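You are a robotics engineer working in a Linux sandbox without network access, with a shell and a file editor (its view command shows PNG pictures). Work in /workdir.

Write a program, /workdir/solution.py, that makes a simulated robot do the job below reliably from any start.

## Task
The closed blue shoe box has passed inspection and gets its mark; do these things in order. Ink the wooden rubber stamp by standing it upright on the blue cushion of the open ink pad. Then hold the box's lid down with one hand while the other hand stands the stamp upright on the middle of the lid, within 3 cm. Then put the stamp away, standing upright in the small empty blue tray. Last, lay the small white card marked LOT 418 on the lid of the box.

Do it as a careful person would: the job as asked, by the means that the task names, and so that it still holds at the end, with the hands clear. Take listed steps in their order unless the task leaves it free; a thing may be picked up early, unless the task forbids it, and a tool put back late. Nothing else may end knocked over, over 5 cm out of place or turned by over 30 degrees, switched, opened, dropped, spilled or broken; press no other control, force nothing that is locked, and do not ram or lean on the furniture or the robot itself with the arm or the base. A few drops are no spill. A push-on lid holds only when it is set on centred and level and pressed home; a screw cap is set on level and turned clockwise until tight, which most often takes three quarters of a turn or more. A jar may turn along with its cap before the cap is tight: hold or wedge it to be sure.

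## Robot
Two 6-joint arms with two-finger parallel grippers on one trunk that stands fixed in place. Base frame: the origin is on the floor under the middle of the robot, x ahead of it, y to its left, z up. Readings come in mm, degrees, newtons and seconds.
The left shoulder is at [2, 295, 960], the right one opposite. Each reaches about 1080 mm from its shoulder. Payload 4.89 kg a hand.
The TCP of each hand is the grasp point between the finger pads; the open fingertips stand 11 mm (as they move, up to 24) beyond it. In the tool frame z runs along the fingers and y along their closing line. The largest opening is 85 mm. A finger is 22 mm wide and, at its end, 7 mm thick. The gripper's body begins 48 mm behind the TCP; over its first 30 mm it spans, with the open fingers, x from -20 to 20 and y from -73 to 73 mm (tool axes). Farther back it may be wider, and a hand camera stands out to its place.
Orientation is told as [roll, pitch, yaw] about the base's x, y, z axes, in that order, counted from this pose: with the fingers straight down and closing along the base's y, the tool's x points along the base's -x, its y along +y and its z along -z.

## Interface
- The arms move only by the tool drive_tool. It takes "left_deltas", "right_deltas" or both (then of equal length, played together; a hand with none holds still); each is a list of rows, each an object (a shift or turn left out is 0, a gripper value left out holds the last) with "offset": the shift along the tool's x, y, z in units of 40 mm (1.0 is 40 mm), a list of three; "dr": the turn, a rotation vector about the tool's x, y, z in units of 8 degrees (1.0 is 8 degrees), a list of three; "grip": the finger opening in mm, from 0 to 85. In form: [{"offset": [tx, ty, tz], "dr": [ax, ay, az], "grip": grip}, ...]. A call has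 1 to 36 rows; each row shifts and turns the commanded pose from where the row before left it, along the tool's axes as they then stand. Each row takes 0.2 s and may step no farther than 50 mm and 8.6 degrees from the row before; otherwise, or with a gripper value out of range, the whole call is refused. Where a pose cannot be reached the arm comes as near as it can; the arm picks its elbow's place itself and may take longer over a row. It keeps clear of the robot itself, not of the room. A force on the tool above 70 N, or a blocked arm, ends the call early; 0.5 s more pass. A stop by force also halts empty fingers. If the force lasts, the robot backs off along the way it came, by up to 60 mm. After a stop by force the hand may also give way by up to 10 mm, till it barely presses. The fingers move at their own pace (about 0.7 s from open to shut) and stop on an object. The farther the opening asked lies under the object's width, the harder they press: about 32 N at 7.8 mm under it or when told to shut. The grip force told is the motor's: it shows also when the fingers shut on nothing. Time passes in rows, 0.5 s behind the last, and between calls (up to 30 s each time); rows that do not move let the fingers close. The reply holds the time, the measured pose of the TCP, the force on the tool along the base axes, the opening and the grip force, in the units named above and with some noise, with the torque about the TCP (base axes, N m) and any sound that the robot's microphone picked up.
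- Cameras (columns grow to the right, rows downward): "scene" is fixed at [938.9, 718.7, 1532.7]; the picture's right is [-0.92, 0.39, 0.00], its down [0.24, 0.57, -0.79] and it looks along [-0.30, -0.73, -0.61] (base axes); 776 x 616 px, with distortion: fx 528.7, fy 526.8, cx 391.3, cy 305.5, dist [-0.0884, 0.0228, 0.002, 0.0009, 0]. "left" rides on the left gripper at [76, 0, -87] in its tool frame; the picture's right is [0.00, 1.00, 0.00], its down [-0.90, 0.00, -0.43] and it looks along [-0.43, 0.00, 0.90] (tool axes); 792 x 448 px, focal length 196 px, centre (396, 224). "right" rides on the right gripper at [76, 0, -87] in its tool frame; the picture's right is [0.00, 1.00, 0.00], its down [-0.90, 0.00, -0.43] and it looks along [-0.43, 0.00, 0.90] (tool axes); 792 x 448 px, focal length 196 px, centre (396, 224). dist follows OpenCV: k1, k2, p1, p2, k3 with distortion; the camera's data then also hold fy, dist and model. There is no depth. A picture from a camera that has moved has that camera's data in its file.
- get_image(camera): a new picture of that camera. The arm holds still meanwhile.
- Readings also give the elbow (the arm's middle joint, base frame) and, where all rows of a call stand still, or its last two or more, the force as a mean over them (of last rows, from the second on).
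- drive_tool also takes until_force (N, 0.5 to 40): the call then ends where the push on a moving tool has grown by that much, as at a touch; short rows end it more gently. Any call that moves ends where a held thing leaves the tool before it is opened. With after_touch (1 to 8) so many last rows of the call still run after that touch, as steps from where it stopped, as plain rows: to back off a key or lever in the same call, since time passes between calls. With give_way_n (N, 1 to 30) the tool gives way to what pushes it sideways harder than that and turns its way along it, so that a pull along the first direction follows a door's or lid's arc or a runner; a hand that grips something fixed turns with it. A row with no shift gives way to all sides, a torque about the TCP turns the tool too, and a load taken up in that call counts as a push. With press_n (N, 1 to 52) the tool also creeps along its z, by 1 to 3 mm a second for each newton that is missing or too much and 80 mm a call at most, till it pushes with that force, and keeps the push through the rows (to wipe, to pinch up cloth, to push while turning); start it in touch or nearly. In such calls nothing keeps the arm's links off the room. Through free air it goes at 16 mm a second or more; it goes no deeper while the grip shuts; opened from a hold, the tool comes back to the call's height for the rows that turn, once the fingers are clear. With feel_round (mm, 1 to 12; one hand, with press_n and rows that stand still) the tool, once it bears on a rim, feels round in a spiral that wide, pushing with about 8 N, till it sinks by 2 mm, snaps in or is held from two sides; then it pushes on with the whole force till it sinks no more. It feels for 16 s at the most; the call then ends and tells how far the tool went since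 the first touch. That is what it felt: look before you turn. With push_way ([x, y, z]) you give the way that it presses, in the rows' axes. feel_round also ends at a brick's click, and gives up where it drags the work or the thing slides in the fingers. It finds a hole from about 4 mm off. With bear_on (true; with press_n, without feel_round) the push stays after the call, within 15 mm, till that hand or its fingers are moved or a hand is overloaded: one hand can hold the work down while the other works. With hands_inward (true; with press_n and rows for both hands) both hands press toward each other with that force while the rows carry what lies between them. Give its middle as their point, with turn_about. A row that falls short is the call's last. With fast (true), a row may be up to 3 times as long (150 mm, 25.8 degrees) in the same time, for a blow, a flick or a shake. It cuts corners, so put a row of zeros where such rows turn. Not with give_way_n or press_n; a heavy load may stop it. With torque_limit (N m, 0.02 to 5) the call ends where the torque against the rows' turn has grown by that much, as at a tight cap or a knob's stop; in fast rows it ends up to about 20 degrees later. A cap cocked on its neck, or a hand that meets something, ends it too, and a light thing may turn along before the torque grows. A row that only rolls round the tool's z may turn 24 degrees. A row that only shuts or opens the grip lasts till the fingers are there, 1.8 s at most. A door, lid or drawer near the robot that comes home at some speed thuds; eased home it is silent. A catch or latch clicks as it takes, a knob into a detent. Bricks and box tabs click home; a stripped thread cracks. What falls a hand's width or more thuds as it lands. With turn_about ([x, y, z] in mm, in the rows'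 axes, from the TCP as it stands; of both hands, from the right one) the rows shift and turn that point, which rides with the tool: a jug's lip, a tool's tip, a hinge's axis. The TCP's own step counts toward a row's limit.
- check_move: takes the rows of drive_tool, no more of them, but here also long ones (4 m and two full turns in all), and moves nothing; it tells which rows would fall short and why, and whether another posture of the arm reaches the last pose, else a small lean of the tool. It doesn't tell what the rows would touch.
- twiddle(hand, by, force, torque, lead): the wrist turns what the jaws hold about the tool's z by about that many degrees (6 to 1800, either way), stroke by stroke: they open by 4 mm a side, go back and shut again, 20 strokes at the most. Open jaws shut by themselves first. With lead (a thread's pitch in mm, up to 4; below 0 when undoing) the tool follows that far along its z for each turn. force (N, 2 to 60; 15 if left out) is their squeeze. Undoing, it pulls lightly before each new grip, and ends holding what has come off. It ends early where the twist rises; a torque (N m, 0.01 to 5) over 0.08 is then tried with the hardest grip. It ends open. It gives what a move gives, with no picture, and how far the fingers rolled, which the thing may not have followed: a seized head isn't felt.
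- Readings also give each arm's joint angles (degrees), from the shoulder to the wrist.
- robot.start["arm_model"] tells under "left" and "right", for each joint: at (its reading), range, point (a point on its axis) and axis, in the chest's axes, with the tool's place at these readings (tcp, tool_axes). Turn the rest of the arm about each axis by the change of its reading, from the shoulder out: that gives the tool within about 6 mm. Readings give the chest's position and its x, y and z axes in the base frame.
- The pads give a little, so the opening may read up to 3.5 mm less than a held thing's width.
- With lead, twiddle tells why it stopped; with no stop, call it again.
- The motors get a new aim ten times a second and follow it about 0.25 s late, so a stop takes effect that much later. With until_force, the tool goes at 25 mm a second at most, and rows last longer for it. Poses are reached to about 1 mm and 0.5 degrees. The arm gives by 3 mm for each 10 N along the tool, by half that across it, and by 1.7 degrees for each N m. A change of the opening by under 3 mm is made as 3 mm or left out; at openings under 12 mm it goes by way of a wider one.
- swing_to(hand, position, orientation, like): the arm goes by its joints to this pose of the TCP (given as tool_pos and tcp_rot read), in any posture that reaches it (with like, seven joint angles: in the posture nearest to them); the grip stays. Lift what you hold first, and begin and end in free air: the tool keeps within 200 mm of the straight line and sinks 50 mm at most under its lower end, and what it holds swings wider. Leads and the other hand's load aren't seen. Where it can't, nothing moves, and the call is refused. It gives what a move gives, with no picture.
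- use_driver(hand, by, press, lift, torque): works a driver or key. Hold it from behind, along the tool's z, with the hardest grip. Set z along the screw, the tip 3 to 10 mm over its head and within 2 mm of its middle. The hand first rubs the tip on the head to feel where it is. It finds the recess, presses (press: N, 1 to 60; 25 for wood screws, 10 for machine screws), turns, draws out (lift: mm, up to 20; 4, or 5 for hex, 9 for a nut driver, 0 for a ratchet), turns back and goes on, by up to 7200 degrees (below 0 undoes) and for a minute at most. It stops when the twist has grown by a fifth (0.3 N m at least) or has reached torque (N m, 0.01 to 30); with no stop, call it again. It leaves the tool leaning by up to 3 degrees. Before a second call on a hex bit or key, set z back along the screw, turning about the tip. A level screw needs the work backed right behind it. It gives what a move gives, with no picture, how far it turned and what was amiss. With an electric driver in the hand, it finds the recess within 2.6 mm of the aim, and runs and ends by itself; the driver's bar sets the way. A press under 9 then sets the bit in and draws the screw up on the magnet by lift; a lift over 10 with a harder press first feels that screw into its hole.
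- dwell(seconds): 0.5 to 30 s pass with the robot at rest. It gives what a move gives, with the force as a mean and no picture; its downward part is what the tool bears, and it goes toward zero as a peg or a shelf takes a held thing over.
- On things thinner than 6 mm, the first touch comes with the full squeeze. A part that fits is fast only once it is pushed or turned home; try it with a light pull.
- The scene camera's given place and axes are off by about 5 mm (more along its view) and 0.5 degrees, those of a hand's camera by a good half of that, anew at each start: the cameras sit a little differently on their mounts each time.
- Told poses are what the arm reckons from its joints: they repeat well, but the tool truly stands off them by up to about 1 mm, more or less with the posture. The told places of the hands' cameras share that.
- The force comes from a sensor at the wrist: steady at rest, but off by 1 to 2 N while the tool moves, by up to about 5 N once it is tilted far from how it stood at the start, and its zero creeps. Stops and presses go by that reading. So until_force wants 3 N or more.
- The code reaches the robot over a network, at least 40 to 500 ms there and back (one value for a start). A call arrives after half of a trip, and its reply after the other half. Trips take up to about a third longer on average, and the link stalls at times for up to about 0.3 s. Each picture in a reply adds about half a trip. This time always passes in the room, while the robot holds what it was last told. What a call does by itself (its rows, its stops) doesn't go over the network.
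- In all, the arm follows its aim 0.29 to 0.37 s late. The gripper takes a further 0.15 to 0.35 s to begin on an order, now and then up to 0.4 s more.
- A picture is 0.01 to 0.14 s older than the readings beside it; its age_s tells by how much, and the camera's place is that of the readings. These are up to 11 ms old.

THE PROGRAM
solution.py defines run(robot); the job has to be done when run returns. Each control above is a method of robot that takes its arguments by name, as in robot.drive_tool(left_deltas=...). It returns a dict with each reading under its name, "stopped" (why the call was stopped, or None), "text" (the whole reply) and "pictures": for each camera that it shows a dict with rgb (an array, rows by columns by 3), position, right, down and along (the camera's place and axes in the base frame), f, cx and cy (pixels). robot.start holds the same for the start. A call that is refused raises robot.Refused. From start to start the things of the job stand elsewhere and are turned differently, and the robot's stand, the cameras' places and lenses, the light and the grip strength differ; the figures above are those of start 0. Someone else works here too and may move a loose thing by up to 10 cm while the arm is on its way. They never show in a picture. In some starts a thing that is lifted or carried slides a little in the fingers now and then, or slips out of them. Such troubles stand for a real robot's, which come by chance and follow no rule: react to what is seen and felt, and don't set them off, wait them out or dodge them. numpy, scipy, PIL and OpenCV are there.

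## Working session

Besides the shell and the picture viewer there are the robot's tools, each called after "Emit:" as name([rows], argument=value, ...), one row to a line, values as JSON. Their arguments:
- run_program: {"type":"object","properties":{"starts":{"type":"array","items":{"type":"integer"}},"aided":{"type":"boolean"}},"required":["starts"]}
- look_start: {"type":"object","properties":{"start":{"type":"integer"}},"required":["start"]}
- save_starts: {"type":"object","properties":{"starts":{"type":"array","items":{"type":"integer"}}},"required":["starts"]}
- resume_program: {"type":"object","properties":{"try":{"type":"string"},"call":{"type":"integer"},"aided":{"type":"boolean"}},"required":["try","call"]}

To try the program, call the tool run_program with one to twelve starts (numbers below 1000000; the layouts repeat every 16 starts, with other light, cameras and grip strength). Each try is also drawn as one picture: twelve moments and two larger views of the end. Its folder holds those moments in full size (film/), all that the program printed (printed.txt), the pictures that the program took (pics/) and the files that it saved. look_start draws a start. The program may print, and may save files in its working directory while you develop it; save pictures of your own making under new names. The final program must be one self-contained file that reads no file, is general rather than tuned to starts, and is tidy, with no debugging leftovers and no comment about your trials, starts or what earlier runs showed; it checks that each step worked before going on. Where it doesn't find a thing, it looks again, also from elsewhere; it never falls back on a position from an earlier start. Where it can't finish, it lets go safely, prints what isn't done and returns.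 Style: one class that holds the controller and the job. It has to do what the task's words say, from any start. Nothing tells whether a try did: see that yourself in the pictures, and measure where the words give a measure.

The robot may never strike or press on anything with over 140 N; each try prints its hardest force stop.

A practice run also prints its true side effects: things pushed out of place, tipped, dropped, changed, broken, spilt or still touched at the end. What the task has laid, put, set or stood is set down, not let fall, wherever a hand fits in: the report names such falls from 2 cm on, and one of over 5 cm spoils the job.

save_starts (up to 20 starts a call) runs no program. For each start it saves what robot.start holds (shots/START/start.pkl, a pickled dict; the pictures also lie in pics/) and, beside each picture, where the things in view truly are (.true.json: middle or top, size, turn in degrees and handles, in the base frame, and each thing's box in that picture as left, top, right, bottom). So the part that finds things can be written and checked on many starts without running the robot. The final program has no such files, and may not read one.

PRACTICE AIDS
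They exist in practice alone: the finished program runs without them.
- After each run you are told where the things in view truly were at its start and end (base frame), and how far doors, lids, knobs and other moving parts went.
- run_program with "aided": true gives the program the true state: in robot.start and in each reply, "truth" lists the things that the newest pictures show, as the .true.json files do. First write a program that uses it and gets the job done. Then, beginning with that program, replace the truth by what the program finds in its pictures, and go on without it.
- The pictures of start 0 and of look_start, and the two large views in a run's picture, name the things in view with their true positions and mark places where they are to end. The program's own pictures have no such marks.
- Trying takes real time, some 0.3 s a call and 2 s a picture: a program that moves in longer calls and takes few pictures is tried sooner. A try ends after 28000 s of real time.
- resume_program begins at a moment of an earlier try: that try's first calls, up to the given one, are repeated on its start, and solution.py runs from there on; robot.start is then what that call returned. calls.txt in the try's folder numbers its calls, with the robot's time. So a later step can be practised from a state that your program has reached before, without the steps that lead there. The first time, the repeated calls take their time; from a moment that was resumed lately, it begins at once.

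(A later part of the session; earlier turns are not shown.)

```bash
cd /workdir/dev; sed -n 860,1240p main.py
```

```text
        """Give the attempt up unless the stamp is seen where it was."""
        pose = self.things["stamp"]
        if not self.see_stamp(hand) or self.displacement("stamp", pose) > slack:
            raise RuntimeError("the stamp is not where it was seen")

    def see_stamp(self, hand):
        """Look at the stamp where it has to be in sight, and forget its place if it is not."""
        if "stamp" not in self.look(hand):
            self.things.pop("stamp", None)
        return "stamp" in self.things

    def displacement(self, name, pose):
        """How far a thing now is from an earlier pose, counting a turn by its outline."""
        points = np.vstack(LOOKS[name][1])
        return np.linalg.norm(apply(pose, points) - apply(self.things[name], points), axis=1).mean()

    def search(self, view, name, near=None):
        """Fit a thing to each patch of its colour in a picture; the best good pose, or None."""
        colour, parts = LOOKS[name]
        middle = np.vstack(parts).mean(axis=0)
        patches = (view.colours[colour] > 0.5) & ~self.claimed(view, name)
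        count, _, stats, centres = cv2.connectedComponentsWithStats(
            cv2.morphologyEx(patches.astype(np.uint8), cv2.MORPH_OPEN, np.ones((3, 3))))
        rests = (*STAMP_RESTS, STAMP_LEANING) if name == "stamp" else [frame()]
        heights = sorted(STANDING_HEIGHT.values()) if name == "stamp" else [0.0]
        fits = []
        for index, rest, height in product(range(1, count), rests, heights):
            centre = apply(rest, middle)
            place = self.on_plane(view, centres[index], COUNTER + height + centre[2])
            depth, along, _ = local(self.counter, place)
            if not (-30 < depth < 560 and abs(along) < 900):
                continue
            if near is not None and np.linalg.norm(place[:2] - near[:2, 3]) > 150:
                continue
            if name == "stamp" and not self.could_rest(rest, place, height):
                continue
            guesses = [turned("z", yaw, place) @ moved(rest, -centre)
                       for yaw in range(0, 180 if rest[2, 2] > 0.9 else 360, 30)]
            area = sum(cv2.contourArea(cv2.convexHull(np.float32(self.project(view, apply(guesses[0], part)))))
                       for part in parts)
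            if 0.25 < stats[index, cv2.CC_STAT_AREA] / max(area, 1.0) < 4.0:
                rough = [self.fit(view, name, guess, effort=25) for guess in guesses]
                fits += [self.fit(view, name, fit.pose) for fit in sorted(rough, key=lambda f: -f.match)[:2]]
        fits = [fit for fit in fits if fit.match > (GOOD_MATCH if upright(fit.pose) else FAIR_MATCH)
                and fit.seen > (0.85 if name == "stamp" else 0.55)]
        return max(fits, key=lambda fit: fit.match + 0.04 * upright(fit.pose)).pose if fits else None

    def could_rest(self, rest, place, height):
        """Whether the stamp can be at a place in this attitude, on a ground of this height."""
        if rest is STAMP_LEANING and not self.is_over("tray", TRAY, place, 40.0):
            return False
        depth, along, _ = local(self.counter, place)
        cluttered = height == 0 and depth > WORK_DEPTH and along < 50
        return not cluttered and self.ground(place) == COUNTER + height

    def claimed(self, view, name):
        """The pixels that belong to the larger blue things."""
        mask = np.zeros(view.depth.shape, np.uint8)
        for other in {"tray": ("box",), "pad": ("box", "tray")}.get(name, ()):
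            if other in self.things:
                self.draw(mask, view, other, self.things[other])
        return cv2.dilate(mask, np.ones((7, 7))) > 0

    def fit(self, view, name, guess, pull=0.0, effort=160):
        """Shift and turn a thing on its ground until its silhouette covers its colour best.

        pull holds it to the guess in directions that the picture leaves open. The result tells
        the pose, how well the silhouette matches and what share of it is in sight.
        """
        colour, parts = LOOKS[name]
        points = np.vstack(parts)
        middle, radius = apply(guess, points.mean(axis=0)), np.ptp(points, axis=0).max() / 2.0
        pixels = self.project(view, apply(guess, points))
        size = np.array(view.depth.shape[::-1])
        within = np.all((pixels >= 0) & (pixels < size), axis=1)
        if within.mean() < 0.2:
            return SimpleNamespace(pose=guess, match=0.0, seen=0.0)
        span = np.ptp(np.clip(pixels, 0, size), axis=0).max()
        low = np.maximum(pixels.min(axis=0) - 0.4 * span, 0)
        high = np.minimum(pixels.max(axis=0) + 0.4 * span, size)
        zoom = 180.0 / (high - low).max()
        crop = np.array([[zoom, 0, -zoom * low[0]], [0, zoom, -zoom * low[1]], [0, 0, 1]])
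        extent = tuple(int(value) + 1 for value in zoom * (high - low))
        window = SimpleNamespace(place=view.place, matrix=crop @ view.matrix)

        def cut(image):
            return cv2.warpAffine(image.astype(np.float32), crop[:2], extent, borderMode=cv2.BORDER_REPLICATE)

        distance = np.linalg.norm(apply(guess, points) - view.place, axis=1).max()
        coloured = cut(view.colours[colour])
        visible = 1.0 - cut((view.arms < distance) | (view.stamp & (name != "stamp")))
        if name in ("stamp", "pad"):
            visible = np.maximum(visible, coloured)
        if name != "box":
            visible *= 1.0 - cut((view.box < distance - 2.0 * radius) | self.claimed(view, name))
        found, missed = coloured * visible, (1.0 - coloured) * visible
        faults = {PLAIN: missed}
        if name == "stamp":
            faults.update({INKY: 0.5 * missed * (1.0 - cut(view.colours["blue"])), OPEN: 0.05 * missed})

        def pose_at(values):
            turn = cv2.Rodrigues(values[2] / radius * UP)[0]
            return frame(middle - turn @ middle + (values[0], values[1], 0), turn) @ guess

        def cover(pose):
            """The silhouette, and how much of it has the right colour and how much a wrong one."""
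            zones = self.draw(np.zeros(extent[::-1], np.uint8), window, name, pose)
            inside = np.minimum(zones, 1)
            return inside, cv2.sumElems(found * inside)[0], sum(
                cv2.sumElems(fault * (zones == zone))[0] for zone, fault in faults.items())

        area = max(1.0, cover(guess)[0].sum())

        def cost(values):
            _, hits, misses = cover(pose_at(values))
            return (misses - hits) / area + 0.03 * pull * np.linalg.norm(values) / radius

        pose = pose_at(minimize(cost, np.zeros(3), method="Nelder-Mead", options={
            "initial_simplex": np.vstack([np.zeros(3), 0.2 * radius * np.eye(3)]),
            "maxfev": effort, "xatol": 0.2, "fatol": 1e-3}).x)
        inside, hits, misses = cover(pose)
        strays = (found * (cv2.dilate(inside, np.ones((15, 15))) - inside)).sum()
        return SimpleNamespace(pose=pose, match=hits / (hits + misses + strays + 1.0),
                               seen=within.mean() * (visible * inside).sum() / max(1, inside.sum()))

    @staticmethod
    def draw(mask, view, name, pose):
        """Paint the zones of a thing's silhouette, the nearer ones last."""
        layers = [(part, PLAIN) for part in LOOKS[name][1]]
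        if name == "stamp":
            camera = local(pose, view.place)
            foot = [(STAMP_FOOT, INKY), (STAMP_LABEL * (1.0, np.sign(camera[1]), 1.0), OPEN)]
            layers = foot + layers if camera[2] > BLOCK[2] else layers + foot
        for part, zone in layers:
            rays = apply(pose, part) @ view.matrix[:, :3].T + view.matrix[:, 3]
            rays = rays[rays[:, 2] > 15.0]
            if len(rays) > 2:
                cv2.fillConvexPoly(mask, cv2.convexHull(np.int32(16 * rays[:, :2] / rays[:, 2:])), zone, shift=4)
        return mask

    def find_edge(self, view, near=None):
        """The counter's front edge: the long step from the dark floor or front to the light top."""
        if near is None:
            base, depths, yaws, half = frame((650, 0, COUNTER)), np.arange(-200, 200.0), np.arange(-10, 10.1, 0.5), 450
        else:
            base, depths, yaws, half = moved(self.counter, near * self.counter[:3, 1]), np.arange(-14, 14, 0.5), [0], 200
        gap = 5.0 if near is None else 3.0
        grid = np.array(list(product(depths, np.linspace(-half, half, 61), [0.0]))).reshape(len(depths), -1, 3)
        best = 0.2, None
        for yaw in yaws:
            line = base @ turned("z", yaw)
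            inner, outer = (self.sample(view, view.light, apply(moved(line, sign * gap * line[:3, 0]), grid))
                            for sign in (1, -1))
            steps = np.clip(inner - outer, 0, 1.5)
            scores = np.nansum(steps, axis=1) / np.maximum(np.isfinite(steps).sum(axis=1), 20)
            if scores.max() > best[0]:
                peak = np.maximum(scores - 0.75 * scores.max(), 0) * (np.abs(depths - depths[scores.argmax()]) < 2 * gap)
                best = scores.max(), line @ frame((peak @ depths / peak.sum(), -(near or 0.0), 0))
        return best[1]

    def find_card(self):
        """Find the card, looking from a slant that keeps the counter's glare off it."""
        known = "card" in self.things
        if any(self.see_card(hand) for hand in HANDS) and known:
            return
        if "card" not in self.things:
            hint = self.search_card(self.snap("scene"))
            if hint is not None:
                self.things["card"] = hint
        places = [apply(self.counter, (depth, along, 0)) for depth, along in product((80, 280), (50, 300, -200))]
        for place in [self.things["card"][:3, 3]] if "card" in self.things else places:
            if any(self.see_card(hand) for hand in self.viewpoints(self.free_hands(place), place, CARD_SLANT)):
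                return
        self.things.pop("card", None)
        raise RuntimeError("the card is not seen")

    def spot_card(self):
        """Learn where the card lies, if that can be done, so that the stamp is not stood on it."""
        if "card" not in self.things:
            self.persist("looking for the card", self.find_card, tries=1)

    def watch_card(self, hand, keep_off):
        """See the card at a hand's fingers with the other hand's camera, from wherever that takes."""
        watcher, place = [OTHER[hand]], self.things["card"][:3, 3]
        places = (self.viewpoints(watcher, place, CARD_SLANT, distance, 2, keep_off) for distance in (330.0, 410.0))
        return any(self.see_card(camera) for camera in chain(watcher, *places))

    def see_card(self, hand):
        """Bring the card and the counter's edge beside it up to date; True if seen from close by."""
        view = self.snap(hand)
        card = self.search_card(view)
        if card is None:
            return False
        self.things["card"] = card
        if np.linalg.norm(card[:3, 3] - view.place) > 480:
            return False
        depth, along, height = local(self.counter, card[:3, 3])
        edge = self.find_edge(view, along)
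        if edge is not None:
            self.counter = edge
        return edge is not None or depth > 70 or height > 5

    def search_card(self, view):
        """The best match for the card on the counter or the lid; near its last place, even half hidden."""
        searches = [(self.counter @ frame((230, 50, 0)), 480.0, 0.95)]
        if "box" in self.things:
            searches.append((self.things["box"] @ frame(BOX[2] * UP), 170.0, 0.95))
        if "card" in self.things:
            searches += [(self.things["card"], 110.0, 0.75), (self.things["card"], 24.0, 0.5)]
        for _, card in sorted((self.match_card(view, *search) for search in searches), key=lambda match: -match[0]):
            if card is not None and local(self.counter, card[:3, 3])[0] > -10 and (
                    abs(self.ground(card[:3, 3]) - card[2, 3]) < 2):
                return card
        return None

    def match_card(self, view, plane, reach, share):
        """Score and pose of the place within reach on a plane that looks most like the card.

        share is how much of the card has to be in sight for a full score.
        """
        step = 2.0
        grid, patch = lattice(reach + 80.0, step), lattice(76.0, step)
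        flat = self.sample(view, view.white, apply(plane, grid))
        known, detail = np.isfinite(flat).astype(np.float32), self.detail(flat)
        paper = np.nan_to_num(self.sample(view, view.colours["paper"], apply(plane, grid))).astype(np.float32)
        fine = lattice(76.0, 0.5)
        face = np.full(fine.shape[:2], -0.25)
        for middle, size, shade in CARD_PRINT:
            face[np.all(np.abs(fine[..., :2] - middle) <= np.divide(size, 2), axis=-1)] = shade
        pattern = self.detail(cv2.GaussianBlur(face, (0, 0), 3.0)[::4, ::4])
        used = np.all(np.abs(patch[..., :2]) < np.divide(CARD[:2], 2) + 8.0, axis=-1)
        inner = np.all(np.abs(patch[..., :2]) < np.divide(CARD[:2], 2) - 3.0, axis=-1)
        zones = np.where(inner, 1 + np.digitize(patch[..., 1], (10.0, 21.0)), 0)[used]
        half = len(patch) // 2
        likely = cv2.blur(paper, (25, 25))[half:-half, half:-half] >= share - 0.5
        guesses = []
        for yaw in range(0, 360, 6):
            spin = cv2.getRotationMatrix2D((half, half), -yaw, 1.0)
            scores = likely * cv2.matchTemplate(detail, cv2.warpAffine(pattern * used, spin, used.shape), cv2.TM_CCORR)
            row, column = np.unravel_index(scores.argmax(), scores.shape)
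            guesses.append((scores[row, column], np.array([*grid[row + half, column + half, :2], yaw])))

        def pick(layer, values, points):
            places = apply(turned("z", values[2], (*values[:2], 0)), points)
            return map_coordinates(layer, places.T[1::-1] / step + len(grid) // 2, order=1)

        def likeness(values):
            """The mean of the correlations of the outline, the frame and the two lines of words."""
            seen, weight = (pick(layer, values, patch[used]) for layer in (detail, known))
            common, power, energy, whole = (np.bincount(zones, terms) for terms in (
                seen * pattern[used], seen ** 2, weight * pattern[used] ** 2, pattern[used] ** 2))
            scores = common / np.sqrt(energy * np.maximum(power, 0.2 * energy) + 1e-6)
            return scores @ (energy / whole) / max(np.sum(energy / whole), 4.0 * share)

        best = CARD_MATCH, None
        for _, guess in sorted(guesses, key=lambda guess: -guess[0])[:6]:
            values = minimize(lambda values: -likeness(values), guess, method="Nelder-Mead", options={
                "initial_simplex": guess + np.vstack([np.zeros(3), 2.0 * np.eye(3)]), "xatol": 0.1, "fatol": 1e-3}).x
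            white, shown = (pick(layer, values, patch[inner]).mean() for layer in (paper, known))
            if likeness(values) > best[0] and white > 0.7 * shown > 0.15:
                best = likeness(values), plane @ turned("z", values[2], (*values[:2], 0))
        return best

    @staticmethod
    def detail(image):
        """The edges and thin lines of a picture, all about equally strong; 0 where it is NaN."""
        known, image = np.isfinite(image).astype(np.float32), np.nan_to_num(image).astype(np.float32)
        sharp, soft = (cv2.GaussianBlur(image, (0, 0), sigma) / (cv2.GaussianBlur(known, (0, 0), sigma) + 1e-6)
                       for sigma in (0.7, 2.0))
        return known * np.tanh((sharp - soft) / 0.03)

    # ------------------------------------------------------------------ pictures

    def snap(self, camera):
        """A new picture, with maps of the colours and of what is known to stand in the way."""
        picture = self.note(self.robot.get_image(camera=camera))["pictures"][camera]
        lens = np.array([[picture["f"], 0, picture["cx"] - 0.5],
                         [0, picture.get("fy", picture["f"]), picture["cy"] - 0.5], [0, 0, 1.0]])
        rgb = np.asarray(picture["rgb"])
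        if "dist" in picture:
            rgb = cv2.undistort(rgb, lens, np.asarray(picture["dist"], float))
        rgb = cv2.GaussianBlur(rgb.astype(np.float32), (0, 0), 0.6)
        top = rgb.max(axis=2)
        grey = (rgb.min(axis=2) > 0.7 * top) & (top > 70) & (top < 240)
        usual = 100.0
        if grey.sum() > 2000:
            rgb *= np.median(rgb[grey].mean(axis=1, keepdims=True) / rgb[grey], axis=0)
            usual = np.median(top[grey])
        red, green, blue = np.moveaxis(rgb, 2, 0)

        def above(value, threshold, softness):
            return np.clip(0.5 + (value - threshold) / (2.0 * softness), 0.0, 1.0)

        greenness = (green - np.maximum(red, blue)) / (green + 8.0)
        redness = (red - green) / (red + 8.0)
        colours = {
            "blue": above((blue - np.maximum(red, green)) / (blue + 8.0), 0.25, 0.08),
            "paper": above(rgb.min(axis=2) / (top + 1.0), 0.68, 0.05) * above(top / usual, 0.78, 0.06),
            "green": above(greenness, 0.12, 0.04) * above(-greenness, -0.36, 0.04),
            "wood": (above((red - blue) / (red + 12.0), 0.25, 0.06) * above(-redness, -0.48, 0.04)
                     * above((red - green) / (np.abs(red - blue) + 4.0), 0.3, 0.06))}
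        place = np.asarray(picture["position"], float)
        matrix = lens @ np.array([picture["right"], picture["down"], picture["along"]])
        view = SimpleNamespace(place=place, matrix=np.column_stack([matrix, -matrix @ place]), colours=colours,
                               light=np.log(red + 10.0), white=np.log(rgb.min(axis=2) + 40.0),
                               stamp=cv2.dilate((colours["wood"] > 0.5).astype(np.uint8), np.ones((5, 5))) > 0)
        view.arms, view.box = self.blockers(view, top.shape, 14.0 if camera == "scene" else 3.0)
        view.depth = np.minimum(view.arms, view.box + 28.0)
        return view

    def blockers(self, view, shape, slack):
        """Per pixel, the distance to the arms with their load, and that to the box."""
        rows, columns = np.mgrid[1:shape[0]:3, 1:shape[1]:3]
        rays = np.stack([columns, rows, np.ones_like(rows)], axis=-1) @ np.linalg.inv(view.matrix[:, :3]).T
        rays /= np.linalg.norm(rays, axis=-1, keepdims=True)
        arms = np.full(rows.shape, np.inf)
        for *centre, radius in np.vstack([self.current_balls(hand) for hand in HANDS]):
            offset = centre - view.place
            distance = np.linalg.norm(offset)
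            if distance > radius + slack + 15.0 and radius > 1.0:
                hit = rays @ offset > np.sqrt(distance ** 2 - (radius + slack) ** 2)
                arms[hit] = np.minimum(arms[hit], distance - radius)
        depth = np.full(rows.shape, np.inf)
        if "box" in self.things:
            box = self.things["box"] @ frame(BOX[2] / 2.0 * UP)
            origin, ways = local(box, view.place), rays @ box[:3, :3] + 1e-9
            ends = [(sign * np.divide(BOX, 2) - origin) / ways for sign in (-1, 1)]
            enter, leave = np.minimum(*ends).max(axis=-1), np.maximum(*ends).min(axis=-1)
            depth = np.where((enter < leave) & (enter > 0), enter, np.inf)
        return [cv2.resize(layer, shape[::-1], interpolation=cv2.INTER_NEAREST) for layer in (arms, depth)]

    @staticmethod
    def project(view, points):
        rays = points @ view.matrix[:, :3].T + view.matrix[:, 3]
        return np.where(rays[..., 2:] > 15.0, rays[..., :2] / np.maximum(rays[..., 2:], 15.0), -1e4)

    @staticmethod
    def on_plane(view, pixel, height):
        ray = np.linalg.solve(view.matrix[:, :3], (*pixel, 1.0))
        return view.place + ray * (height - view.place[2]) / min(ray[2], -1e-6)

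    def sample(self, view, image, points):
        """A picture's values at points in space; NaN where they are hidden or out of it."""
        pixels = np.moveaxis(self.project(view, points)[..., ::-1], -1, 0)
        values = map_coordinates(image, pixels, order=1, cval=np.nan)
        free = map_coordinates(view.depth, pixels, order=0) > np.linalg.norm(points - view.place, axis=-1)
        return np.where(free, values, np.nan)

    # ------------------------------------------------------------------ the room

    def obstacles(self):
        """Name, middle pose and size of the blocks that stand for what must not be hit."""
        def block(name, pose, size, offset=(0.0, 0.0)):
            return name, pose @ frame((*offset, size[2] / 2.0)), size

        def tub(pose, size):
            """A solid block, and the four walls that are left of it where its hollow may be entered."""
            return [block("hollow", pose, size)] + [
                block("rim", pose, np.where(way, 4.0, size), (np.multiply(way, size) / 2.0 - 2.0 * way)[:2])
                for way in np.vstack([np.eye(3)[:2], -np.eye(3)[:2]])]

        blocks = [block("counter", moved(self.counter, -COUNTER * UP), (700, 3000, COUNTER), (350, 0)),
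                  block("back", self.counter, (200, 3000, 290), (625, 0))]
        sizes = {"box": BOX, "pad": (*PAD_LID[:2], CUSHION[2]), "stamp": (62, 34, 78)}
        blocks += [block(name, self.things[name], size) for name, size in sizes.items() if name in self.things]
        if "tray" in self.things:
            blocks += tub(self.things["tray"], TRAY)
        for side in (-1, 1) if "pad" in self.things else ():
            if side * self.things["pad"][:3, 1] @ self.pad_lid > -0.7:
                blocks += tub(self.things["pad"] @ frame((0, side * PAD_LID[1], 0)), PAD_LID)
        if "detector" in self.things:
            plate = frame(self.things["detector"][:3, 3], self.counter[:3, :3])
            blocks.append(block("detector", plate, (PLATE[0] + 120, PLATE[1] + 30, PLATE[2] + 8), (-45, 0)))
            blocks.append(block("detector", plate, (50, PLATE[1] + 10, 112)))
        else:
            blocks.append(block("detector", self.counter, (400, 500, 112), (200, 690)))
        return blocks

    def ground(self, place):
        """The height of whatever one would stand something on at a place."""
        for name, size in (("box", BOX), ("pad", CUSHION), ("tray", TRAY)):
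```

```bash
cd /workdir/dev; sed -n 1240,1580p main.py
```

```text
        for name, size in (("box", BOX), ("pad", CUSHION), ("tray", TRAY)):
            if self.is_over(name, size, place):
                return COUNTER + STANDING_HEIGHT[name]
        return COUNTER

    def is_over(self, name, size, points, slack=0.0):
        """Whether points lie within the outline of a known thing, seen from above."""
        return name in self.things and np.all(
            np.abs(local(self.things[name], points)[..., :2]) < np.divide(size[:2], 2) + slack)

    def free_spots(self, radius):
        """Bare places on the counter between the arms, with a cost for each."""
        spots = [self.counter @ frame((depth, along, 0))
                 for depth, along in product(range(90, 300, 40), range(-120, 330, 40))]
        room = [min(self.room_gap(np.array([[*spot[:2, 3], COUNTER, 0.0]]), ("counter", "stamp")),
                    apart(spot, self.things["card"])[0] - 60.0 if "card" in self.things else np.inf)
                for spot in spots]
        costs = [3.0 * max(0.0, radius + 30.0 - gap) + 0.2 * np.linalg.norm(spot[:2, 3] - WORK_CENTRE)
                 for spot, gap in zip(spots, room)]
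        return sorted(zip(spots, costs), key=lambda pair: pair[1])[:5]

    def room_gap(self, balls, ignore=()):
        """The least distance from balls (x, y, z, radius) to the obstacles."""
        least = np.inf
        for name, pose, size in self.obstacles():
            if name not in ignore and (name != "rim" or "hollow" in ignore):
                beyond = np.abs(local(pose, balls[:, :3])) - np.divide(size, 2)
                distances = np.linalg.norm(np.maximum(beyond, 0), axis=1) + np.minimum(beyond.max(axis=1), 0)
                least = min(least, (distances - balls[:, 3]).min())
        return least

    @staticmethod
    def ball_gap(balls, others):
        return (cdist(balls[:, :3], others[:, :3]) - balls[:, 3:] - others[:, 3]).min()

    def gap(self, hand, poses, opening, ignore=(), flip=1):
        """The least clearance of an arm and its load at these tool poses; -inf if out of reach."""
        joints = self.solve(hand, np.array(poses), flip)
        if not np.isfinite(joints).all():
            return -np.inf
        balls = np.vstack([self.balls(hand, pose, q, opening, "load" not in ignore and "stamp" not in ignore)
                           for pose, q in zip(poses, joints)])
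        least = self.room_gap(balls, ignore)
        if "other arm" not in ignore:
            least = min(least, self.ball_gap(balls, self.current_balls(OTHER[hand])) - ARM_GAP)
        return least

    # ------------------------------------------------------------------ the arms' geometry

    def read_arm_model(self):
        """Link lengths and joint ranges of the left arm; the right one is its mirror image."""
        model = self.robot.start["arm_model"]["left"]
        base, shoulder, _, elbow, wrist_1, wrist_2, wrist_3 = np.array(model["point"])
        across = np.array(model["axis"][1])
        centre = wrist_2 + (wrist_3 - wrist_2) @ model["axis"][5] * np.array(model["axis"][5])
        self.base = base + self.robot.start["chest position"]
        self.upper_arm = np.linalg.norm(np.cross(elbow - shoulder, across))
        self.forearm = np.linalg.norm(np.cross(wrist_1 - elbow, across))
        self.shoulder_offset, self.wrist_offset = (base - shoulder) @ across, (base - wrist_2) @ across
        self.wrist_length, self.tool_length = np.linalg.norm([centre - wrist_2, centre - model["tcp"]], axis=1)
        self.ranges = np.delete(model["range"], 2, axis=0)

    @staticmethod
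    def mirrored(hand, poses):
        mirror = np.diag([1.0, SIDE[hand], 1.0, 1.0])
        return mirror @ poses @ mirror

    def solve(self, hand, poses, flip):
        """Joint angles for tool poses, elbow up, wrist flipped (-1) or not (1); NaN out of reach."""
        def dot(one, two):
            return np.sum(one * two, axis=-1, keepdims=True)

        poses = self.mirrored(hand, poses)
        tool_x, tool_z = poses[..., :3, 0], poses[..., :3, 2]
        centre = poses[..., :3, 3] - self.tool_length * tool_z - self.base
        x, y = centre[..., :1], centre[..., 1:2]
        with np.errstate(invalid="ignore", divide="ignore"):
            heading = np.arctan2(y, x) + np.arcsin(self.wrist_offset / np.hypot(x, y))
            ahead = np.concatenate([np.cos(heading), np.sin(heading), 0 * heading], axis=-1)
            across = np.cross(UP, ahead)
            bend = flip * np.arccos(-dot(tool_z, across))
            pitch = np.arctan2(flip * dot(tool_z, ahead), -flip * dot(tool_z, UP))
            link = np.cos(pitch) * ahead + np.sin(pitch) * UP
            out, rise = (dot(centre - self.wrist_length * link, way) for way in (ahead, UP))
            elbow = np.arccos((out ** 2 + rise ** 2 - self.upper_arm ** 2 - self.forearm ** 2)
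                              / (2.0 * self.upper_arm * self.forearm))
        shoulder = np.arctan2(out, rise) - np.arctan2(self.forearm * np.sin(elbow),
                                                      self.upper_arm + self.forearm * np.cos(elbow))
        roll = np.arctan2(dot(tool_x, np.cross(tool_z, link)), -dot(tool_x, link))
        joints = np.degrees(np.concatenate([-heading, shoulder, elbow, pitch + shoulder + elbow, bend, roll], axis=-1))
        joints[..., 3] = (joints[..., 3] - self.ranges[3, 0]) % 360.0 + self.ranges[3, 0]
        allowed = np.all((joints > self.ranges[:, 0] + 1.0) & (joints < self.ranges[:, 1] - 1.0), axis=-1)
        return np.where(allowed[..., None], joints, np.nan)

    def links(self, hand, joints):
        """The tool pose at these joint angles, and balls that wrap the arm up to the flange."""
        turn, shoulder, elbow, wrist, bend, roll = np.radians(joints)
        ahead, across = np.array([[np.cos(turn), -np.sin(turn), 0], [np.sin(turn), np.cos(turn), 0]])
        pitch = wrist - shoulder - elbow
        middle = self.base + self.upper_arm * (np.sin(shoulder) * ahead + np.cos(shoulder) * UP)
        wrist_1 = middle + self.forearm * (np.sin(shoulder + elbow) * ahead + np.cos(shoulder + elbow) * UP)
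        wrist_2 = wrist_1 - self.wrist_offset * across
        link = np.cos(pitch) * ahead + np.sin(pitch) * UP
        centre = wrist_2 + self.wrist_length * link
        tool_z = np.sin(bend) * (np.sin(pitch) * ahead - np.cos(pitch) * UP) - np.cos(bend) * across
        tool_x = np.sin(roll) * np.cross(tool_z, link) - np.cos(roll) * link
        pose = frame(centre + self.tool_length * tool_z, np.column_stack([tool_x, np.cross(tool_z, tool_x), tool_z]))
        inward = self.shoulder_offset * across
        tubes = ((self.base - inward, middle - inward, 58, 7), (middle - 1.2 * inward, middle, 62, 3),
                 (middle - 7 * across, wrist_1 - 7 * across, 44, 9), (wrist_1 + 22 * across, wrist_2, 43, 4),
                 (wrist_2 - 25 * link, centre, 43, 4), (centre - 25 * tool_z, centre + 40 * tool_z, 43, 3))
        balls = np.vstack([np.linspace((*start, radius), (*end, radius), count) for start, end, radius, count in tubes])
        return self.mirrored(hand, pose), balls * (1.0, SIDE[hand], 1.0, 1.0)

    def hand_balls(self, pose, opening):
        """Balls that wrap the gripper and its camera."""
        tip, half = TIP - 13.0 * (opening / 85.0) ** 2, opening / 2.0
        finger = np.array([(6, half + 3, tip - 5, 5.5), (5, half + 5, tip - 15, 7.5), (5, half + 8, tip - 27, 9),
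                           (8, half + 20, tip - 39, 12), (10, 0.65 * half + 19, -38 - 0.1 * half, 12),
                           (10, 0.3 * half + 16, -57, 13), (6, 42 + 0.55 * half, -43 - 0.3 * half, 12),
                           (6, 52 + 0.2 * half, -65 - 0.5 * half, 13)])
        body = [(0, 0, -42, 16), (0, -22, -78, 28), (0, 22, -78, 28), (0, 0, -115, 42), (0, 0, -155, 42),
                (82, -10, -98, 20), (82, 10, -98, 20), (55, 0, -116, 14), (-44, -10, -98, 27), (-44, 10, -98, 27)]
        return self.placed(pose, np.vstack([finger * (x, y, 1, 1) for x, y in product((1, -1), (1, -1))] + [body]))

    def balls(self, hand, pose, joints, opening, loaded=True):
        parts = [self.hand_balls(pose, opening), self.links(hand, joints)[1]]
        if loaded and self.load[hand]:
            name, in_hand = self.load[hand]
            parts.append(self.placed(pose @ in_hand, STAMP_BALLS if name == "stamp" else CARD_BALLS))
        return np.vstack(parts)

    def sweep(self, hand, poses, opening, flip=1):
        """The balls of an arm at all those tool poses that it reaches."""
        return np.vstack([self.balls(hand, pose, joints, opening) for pose, joints
                          in zip(poses, self.solve(hand, np.array(poses), flip)) if np.isfinite(joints).all()])

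    def current_balls(self, hand):
        return self.balls(hand, self.pose(hand), self.joints(hand), self.opening(hand))

    @staticmethod
    def placed(pose, balls):
        return np.column_stack([apply(pose, balls[:, :3]), balls[:, 3]])

    def strain(self, joints):
        """A cost that grows toward a stretched elbow, a singular wrist and the joints' ends."""
        spare = np.minimum(joints - self.ranges[:, 0], self.ranges[:, 1] - joints).min(axis=-1)
        elbow, bend = joints[..., 2], np.abs(np.abs(joints[..., 4]) - 90.0)
        cost = np.maximum(0.0, 40.0 - elbow) + np.maximum(0.0, bend - 35.0) + 2.0 * np.maximum(0.0, 10.0 - spare)
        cost = cost + MARGINAL * ((elbow < 16.0) | (bend > 66.0) | (spare < 5.0))
        return np.where((elbow > 8.0) & (bend < 75.0), cost, np.inf)

    @staticmethod
    def cheapest(costs):
        """The indices of the finite costs, in rising order."""
        order = np.argsort(costs)
        return order[np.isfinite(costs[order])]

    @staticmethod
    def thinned(order):
        """The first few of a long list of choices, and a sample of the rest."""
        return chain(order[:30], order[30::1 + len(order) // 30])

    # ------------------------------------------------------------------ readings

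    def note(self, reply):
        self.readings.update(reply)
        return reply

    def pose(self, hand):
        turn = Rotation.from_euler("xyz", self.readings[f"{hand}_tcp_rot"], degrees=True)
        return frame(self.readings[f"{hand}_tool_pos"], turn.as_matrix() @ FINGERS_DOWN)

    def joints(self, hand):
        return np.delete(self.readings[f"{hand}_joint angles"], 2)

    def flip(self, hand):
        return 1 if self.joints(hand)[4] > 0 else -1

    def opening(self, hand):
        return self.readings[f"{hand}_opening"]

    def force(self, hand):
        return np.array(self.readings[f"{hand}_wrist_force"])

    def holds(self, hand, name):
        """Whether a hand has this load; one that has left the fingers is forgotten."""
        if self.load[hand] and self.load[hand][0] == "stamp" and self.opening(hand) < 8.0:
            self.load[hand] = None
        return bool(self.load[hand]) and self.load[hand][0] == name

    # ------------------------------------------------------------------ moves

    def park(self, hand, flip=1):
        """Bring a hand to its own side, high above the floor in front of the counter."""
        rest = {1: moved(aimed(0, 0, 0), (440, 300 * SIDE[hand], 1210)),
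                -1: moved(aimed(0, 70, 90), (540, 280 * SIDE[hand], 1180))}
        if self.flip(hand) == flip == 1 and abs(self.joints(hand)[5]) > 90:
            rest[1] = moved(aimed(0, 20, 180) @ turned("z", np.sign(self.joints(hand)[5]) * SIDE[hand] * 50),
                            (500, 300 * SIDE[hand], 1210))
        if apart(self.pose(hand), rest[self.flip(hand)])[0] > 20:
            self.travel(hand, rest[self.flip(hand)], flip=self.flip(hand))
        if self.flip(hand) != flip:
            goal = rest[flip]
            self.note(self.robot.swing_to(
                hand=hand, position=goal[:3, 3].tolist(), like=np.insert(self.solve(hand, goal, flip), 2, 0).tolist(),
                orientation=Rotation.from_matrix(goal[:3, :3] @ FINGERS_DOWN).as_euler("xyz", degrees=True).tolist()))

    def make_way(self, hand, keep_off):
        """Park a hand unless it is well clear of where the other arm is about to work."""
        if self.ball_gap(self.current_balls(hand), keep_off) < ARM_GAP + 25:
            self.park(hand)

    def travel(self, hand, goal, opening=None, flip=1):
        """Go to a pose by a free way."""
        if self.flip(hand) != flip:
            self.park(hand, flip)
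        if opening is not None and abs(opening - self.opening(hand)) > 4:
            self.set_fingers(hand, opening)
        path = self.route(hand, goal, flip)
        if path is None:
            raise RuntimeError(f"no free way for the {hand} hand")
        self.follow(hand, path)

    def route(self, hand, goal, flip):
        """The lowest free path to a pose: direct, or up, across and down. None if there is none."""
        start, opening = self.pose(hand), self.opening(hand)
        step = 22.0 if self.load[hand] else 40.0
        ends = [self.gap(hand, [pose], opening, flip=flip) for pose in (start, goal)]
        if not np.isfinite(ends[1]):
            return None

        def free(path):
            joints = self.solve(hand, np.array([start] + path), flip)
            return np.abs(np.diff(joints, axis=0)).max(initial=0.0) < 25.0 and (
                not path or self.gap(hand, path, opening, flip=flip) > min(MARGIN, *ends) - 2.0)

        tops = [-np.inf] + [max(start[2, 3], goal[2, 3]) + lift for lift in (0, 25, 60, 110, 170, 240)]
        for inward, top in product((0.0, 100.0, 200.0), tops):
            over = [self.raised(hand, pose, max(0.0, top - pose[2, 3]), inward, flip) for pose in (start, goal)]
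            for across in (self.straight(*over, step), self.swept(hand, *over, step, flip)):
                if across is None:
                    continue
                path = self.straight(start, over[0], step) + across + self.straight(over[1], goal, step)
                if free(path):
                    lower = self.lowered([start] + path, step) if self.holds(hand, "stamp") else ()
                    return next(filter(free, lower), path)
        return None

    def lowered(self, way, step):
        """Paths like a way, but with a stretch of it down at the height of its lower end; longest first."""
        order = 1 if way[0][2, 3] < way[-1][2, 3] else -1
        way = way[::order]
        low = [moved(pose, (way[0][2, 3] - pose[2, 3]) * UP) for pose in way]
        for stop in range(len(way) - 1, 0, -1) if way[-1][2, 3] > way[0][2, 3] + 40.0 else ():
            stretch = low[:1] + [pose for before, pose in zip(low, low[1:stop]) if max(apart(before, pose)) > 0.1]
            yield (stretch + self.straight(stretch[-1], way[stop], step) + way[stop + 1:])[::order][1:]

    def raised(self, hand, pose, lift, inward=0.0, flip=1):
        """A pose lifted, and drawn toward the arm's base as far as that takes."""
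        home = (self.base * (1.0, SIDE[hand], 1.0) - pose[:3, 3]) * (1, 1, 0)
        for pull in np.arange(inward, 300.0, 5.0):
            higher = moved(pose, lift * UP + pull * home / np.linalg.norm(home))
            if lift == pull == 0 or self.solve(hand, higher, flip)[2] > 12.0:
                return higher
        return pose

    @staticmethod
    def shares(rows):
        """Shares of a way for rows that start and end softly, at most 1 / rows apart."""
        count = int(np.ceil(1.3 * rows)) + (rows > 0.3)
        speeds = np.minimum(1.0, np.minimum(np.arange(count) + 1, count - np.arange(count)) / (0.2 * count + 1))
        return np.cumsum(speeds) / speeds.sum()

    def straight(self, start, end, step, turn=7.0):
        distance, angle = apart(start, end)
        if distance < 0.05 and angle < 0.05:
            return []
        return [between(start, end, share) for share in self.shares(max(distance / step, angle / turn))]

    def swept(self, hand, start, end, step, flip):
        """The path along which all joints turn evenly."""
        first, last = self.solve(hand, np.array([start, end]), flip)
        if not np.isfinite(first + last).all():
            return None
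        probes = [self.links(hand, joints)[0] for joints in np.linspace(first, last, 9)]
        distance, angle = 8 * np.max([apart(*pair) for pair in zip(probes, probes[1:])], axis=0)
        return [self.links(hand, first + share * (last - first))[0]
                for share in self.shares(max(distance / step, angle / 7.0, 1.0))]

    def glide(self, hand, goal, step=20.0):
        self.follow(hand, self.straight(self.pose(hand), goal, step))

    def feel(self, hand, goal, force=3.0):
        """Creep toward a pose; True if something was touched on the way."""
        return self.follow(hand, self.straight(self.pose(hand), goal, 4.0), until_force=force)

    def touch_down(self, hand, tool, above, below):
        """Lower the tool until it bears on something, which must be this near above or below the pose."""
        self.glide(hand, moved(tool, (above + 4.0) * UP), step=12)
        touched = self.feel(hand, moved(tool, -below * UP))
        if not touched or self.pose(hand)[2, 3] > tool[2, 3] + above:
            self.glide(hand, self.raised(hand, tool, 40.0), step=12)
            raise RuntimeError(f"the {hand} hand met no support at the expected height")

    def press(self, hand, force, path, **options):
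        """Follow a path while pushing straight down."""
        self.follow(hand, path, press_n=force, push_way=(-self.pose(hand)[2, :3]).tolist(), **options)

    def set_fingers(self, hand, opening):
        self.note(self.robot.drive_tool(**{f"{hand}_deltas": [{"grip": float(opening)}, {}]}))

    def follow(self, hand, path, openings=None, **options):
        """Drive through tool poses; True if a touch ended the move, as until_force asks."""
        for first in range(0, len(path), 36):
            rows, before = [], self.pose(hand)
            for index, pose in enumerate(path[first:first + 36], first):
                change, before = np.linalg.inv(before) @ pose, pose
                rows.append({"offset": (change[:3, 3] / 40.0).tolist(),
                             "dr": (Rotation.from_matrix(change[:3, :3]).as_rotvec(degrees=True) / 8.0).tolist()})
                if openings is not None:
                    rows[-1]["grip"] = float(openings[index])
            stopped = self.note(self.robot.drive_tool(**{f"{hand}_deltas": rows}, **options))["stopped"]
            if stopped and "as much as was asked" in stopped:
                return True
            if stopped and "left the tool" in stopped:
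                self.note(self.robot.dwell(seconds=1.0))
                self.load[hand] = self.load[hand] if self.opening(hand) > 8.0 else None
            if stopped:
                raise RuntimeError(stopped)
        return False


def run(robot):
    StampJob(robot).run()
```

```bash
cd /workdir/dev; cat sim.py; cat t12.py; cat ed.py; cat py; nproc
```

```text
"""Kinematic stand-in: perception = truth + noise; tests planning only."""
from off import *
import main, io, contextlib
class Refused(Exception): pass
class Robot:
    Refused=Refused
    def __init__(s,st): s.start=st; s.job=None; s.calls=0; s.rows=0; s.mingap=(1e9,''); s.press={}
    def set(s,h,T,flip,op=None):
        j=s.job; q=j.solve(h,T,flip)
        if not np.isfinite(q).all(): raise AssertionError(f'UNREACHABLE {h} {T[:3,3].round()}')
        r={h+'_tool_pos':T[:3,3].tolist(),h+'_tcp_rot':Rotation.from_matrix(T[:3,:3]@FINGERS_DOWN).as_euler('xyz',degrees=True).tolist(),h+'_joint angles':np.insert(q,2,0).tolist()}
        j.readings.update(r)
    def drive_tool(s,left_deltas=None,right_deltas=None,until_force=None,press_n=None,bear_on=False,**k):
        j=s.job; h='left' if left_deltas else 'right'; rows=left_deltas or right_deltas; s.calls+=1; s.rows+=len(rows); stop=None
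        assert len(rows)<=36
        j.readings[h+'_wrist_force']=[0,0,8.*bear_on]
        for r in rows:
            o=np.array(r.get('offset',(0,0,0)))*40.; d=np.array(r.get('dr',(0,0,0)))*8.
            assert np.linalg.norm(o)<=50 and np.linalg.norm(d)<=8.6,('ROW',o,d)
            T0=j.pose(h); T=T0@frame(o,Rotation.from_rotvec(d,degrees=True).as_matrix())
            s.set(h,T,j.flip(h))
            if 'grip' in r: j.fingers(h,r['grip'])
            if press_n and not bear_on and not j.held[h] and j.touching_card(T0): j.true['card']=moved(j.true['card'],(T[:3,3]-T0[:3,3])*(1,1,0))
            if until_force and not j.held[h] and j.opening(h)<5 and j.true['stamp'][2,2]<.8 and j.flip(h)>0:
                g=j.ball_gap(j.hand_balls(T,0.),j.placed(j.true["stamp"],STAMP_BALLS)); d=(T[:3,3]-T0[:3,3])*(1,1,0)
                if g<0 and np.linalg.norm(d)>.5:
                    j.true['stamp']=moved(j.true['stamp'],d)
                    if j.events[-1:]!=['N']: j.events.append('N')
            if j.held[h]: j.true[j.held[h][0]]=T@j.held[h][1]
            if until_force and j.contact(h): stop='as much as was asked'; break
            g=j.ball_gap(j.current_balls('left'),j.current_balls('right'))
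            if g<s.mingap[0]: s.mingap=(round(g),'arms')
        return {'stopped':stop}
    def dwell(s,seconds): return {'stopped':None}
    def swing_to(s,hand,position,orientation,like):
        s.calls+=1; s.set(hand,frame(position,Rotation.from_euler('xyz',orientation,degrees=True).as_matrix()@FINGERS_DOWN),1 if like[5]>0 else -1); return {'stopped':None}
EDGE={}
def world(s):
    j,t=job_start(s)
    if s not in EDGE: j.survey(); EDGE[s]=j.counter
    P=lambda n,k,dy=0: turned('z',t[n]['yaw']+dy,(*t[n][k][:2],860.))
    tr=t['sachet tray']
    W={'box':P('box lid','centre'),'tray':P('sachet tray','top'),'pad':P('ink pad','top'),'stamp':P('rubber stamp','centre'),'card':P('inspection card','centre')}
    W['detector']=frame((EDGE[s][0,3]+257,DET[s],860.))
    return j.robot.start,W,EDGE[s]
DET=json.load(open('/workdir/dev/det.json'))
class Sim(StampJob):
    def __init__(s,st,W,edge,rng,noise=2.):
        r=Robot(st); super().__init__(r); r.job=s; s.true=dict(W); s.counter=edge; s.rng=rng; s.noise=noise; s.held=dict.fromkeys(HANDS); s.events=[]; s.hook=None
    def seen(s,n): 
        T=s.true[n]; p=T[:3,3]; return frame(p+np.append(s.rng.normal(0,s.noise,2),0))@turned('z',s.rng.normal(0,.7))@frame(-p)@T
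    def look(s,hand):
        if s.hook: s.hook(s)
        names=[n for n in LOOKS if not any(l and l[0]==n for l in s.load.values())]
        for n in names: s.things[n]=s.seen(n)
        return names
    def snap(s,c): return None
    def sees_held_card(s,hand,watcher): return bool(s.held[hand])
    def see_card(s,hand):
        if s.hook: s.hook(s)
        c=apply(s.pose(hand),CAMERA); p=s.true['card'][:3,3]; d=np.linalg.norm(p-c); r=(p-c)/d; rt=r@s.pose(hand)[:3,:3]
        if rt@(-.43,0,.9)<.7 or c[2]<p[2]+60: return False
        s.things['card']=s.seen('card')
        if d<170: s.events.append('OWN'); return True
        sight=np.column_stack([p-np.linspace(70,d,8)[:,None]*r,np.full(8,10.)])
        return d<480 and s.ball_gap(sight,s.current_balls(OTHER[hand]))>0 and s.room_gap(sight,('counter',))>0
    def search_card(s,v): return s.seen('card')
    def true_ground(s,p):
        keep=s.things; s.things=s.true; g=s.ground(p); s.things=keep; return g
    def fingers(s,h,g):
        T=s.pose(h); op=g
        if g>5 and s.held[h]:
            n=s.held[h][0]; s.held[h]=None; X=s.true[n]; z=s.true_ground(X[:3,3]); s.true[n]=turned('z',yaw_of(X),(*X[:2,3],z)) if n=='card' or X[2,2]>.8 else X; s.events.append(f'{h[0]}:{n[0]}@{z-860:.0f}'+'L'*int(n=='stamp' and X[2,2]<.8))
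        elif g==0:
            if np.linalg.norm(apply(s.true['stamp'],KNOB)-T[:3,3])<25: s.held[h]='stamp',np.linalg.inv(T)@s.true['stamp']; op=30.6
            elif s.flip(h)<0 and np.linalg.norm(s.true['card'][:3,3]-T[:3,3])<90: s.held[h]='card',np.linalg.inv(T)@s.true['card']; op=.3
        s.readings[h+'_opening']=op
    def touching_card(s,T): return np.linalg.norm(apply(T,TIP*UP)-s.true['card'][:3,3])<35
    def contact(s,h):
        T=s.pose(h)
        if s.held[h] and s.held[h][0]=='stamp': X=s.true['stamp']; return min(apply(X,outline(BLOCK,0,1))[:,2].min(),apply(X,KNOB)[2]-15.5)<=s.true_ground(X[:3,3])+1
        if s.opening(h)>40: return False
        if s.flip(h)<0: return not s.held[h] and local(s.counter,apply(T,TIP*UP))[0]>0
        p=apply(T,[(-11,0,TIP),(11,0,TIP)]); p=p[p[:,2].argmin()]; return p[2]<=s.true_ground(p)+1
def go(s,W=None,seed=0,hook=None,verbose=False):
    st,W0,edge=world(s); j=Sim(st,W or W0,edge,np.random.default_rng(seed)); j.hook=hook; buf=io.StringIO(); t0=time.time()
    with contextlib.redirect_stdout(buf):
        try: j.run()
        except AssertionError as e: print('ASSERT',e)
    L=buf.getvalue().strip().split('\n'); bad=[l for l in L if not l.startswith('done')]
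    ok=sum(l.startswith('done') for l in L)==4 and not any('ASSERT' in l for l in L)
    u=[]; [u.append(b) for b in bad if b not in u]
    return ok,f"{'OK  ' if ok else 'FAIL'} {s} {j.robot.calls}c {j.robot.rows}r gap{j.robot.mingap[0]} {time.time()-t0:.0f}s {' '.join(j.events)} {len(bad)} "+' | '.join(b[:90] for b in u[:3]),j
if __name__=='__main__':
    from multiprocessing import Pool
    def f(s): return go(s,seed=s)[1]
    with Pool(2) as p:
        for r in p.imap(f,[int(a) for a in sys.argv[1:]] or range(16)): print(r,flush=True)
from sim import *
import traceback
d=Robot.drive_tool
def spy(s,**k):
    r=d(s,**k); j=s.job; h='left' if 'left_deltas' in k else 'right'
    g=j.ball_gap(j.current_balls('left'),j.current_balls('right'))
    print('  ','/'.join(f.name for f in traceback.extract_stack()[-5:-2]),h[0],len(k[h+'_deltas']),j.pose(h)[:3,3].round(),j.joints(h).round(),round(g),s.mingap[0],file=sys.stderr) if 38<s.calls<66 else 0
    return r
Robot.drive_tool=spy
print(go(7,seed=7)[1])
class Ed:
    def __init__(s,f='/workdir/dev/main.py'): s.f=f; s.s=open(f).read()
    def r(s,a,b):
        assert s.s.count(a)==1,(s.s.count(a),a[:80]); s.s=s.s.replace(a,b)
    def fn(s,name,new):
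        """replace a whole method (with decorator if any)"""
        import re
        m=re.search(r'(    @staticmethod\n)?    def '+name+r'\(.*?(?=\n    (?:def |@static|# ---)|\n\n\ndef )',s.s,re.S); assert m,name
        s.s=s.s[:m.start()]+(new.strip('\n')+'\n' if new.strip() else '')+s.s[m.end()+(0 if new.strip() else 1):]
    def w(s): open(s.f,'w').write(s.s); compile(s.s,s.f,'exec')
#!/bin/bash
PYTHONPATH=$PYTHONPATH:/workdir/dev exec python "$@"
2
```

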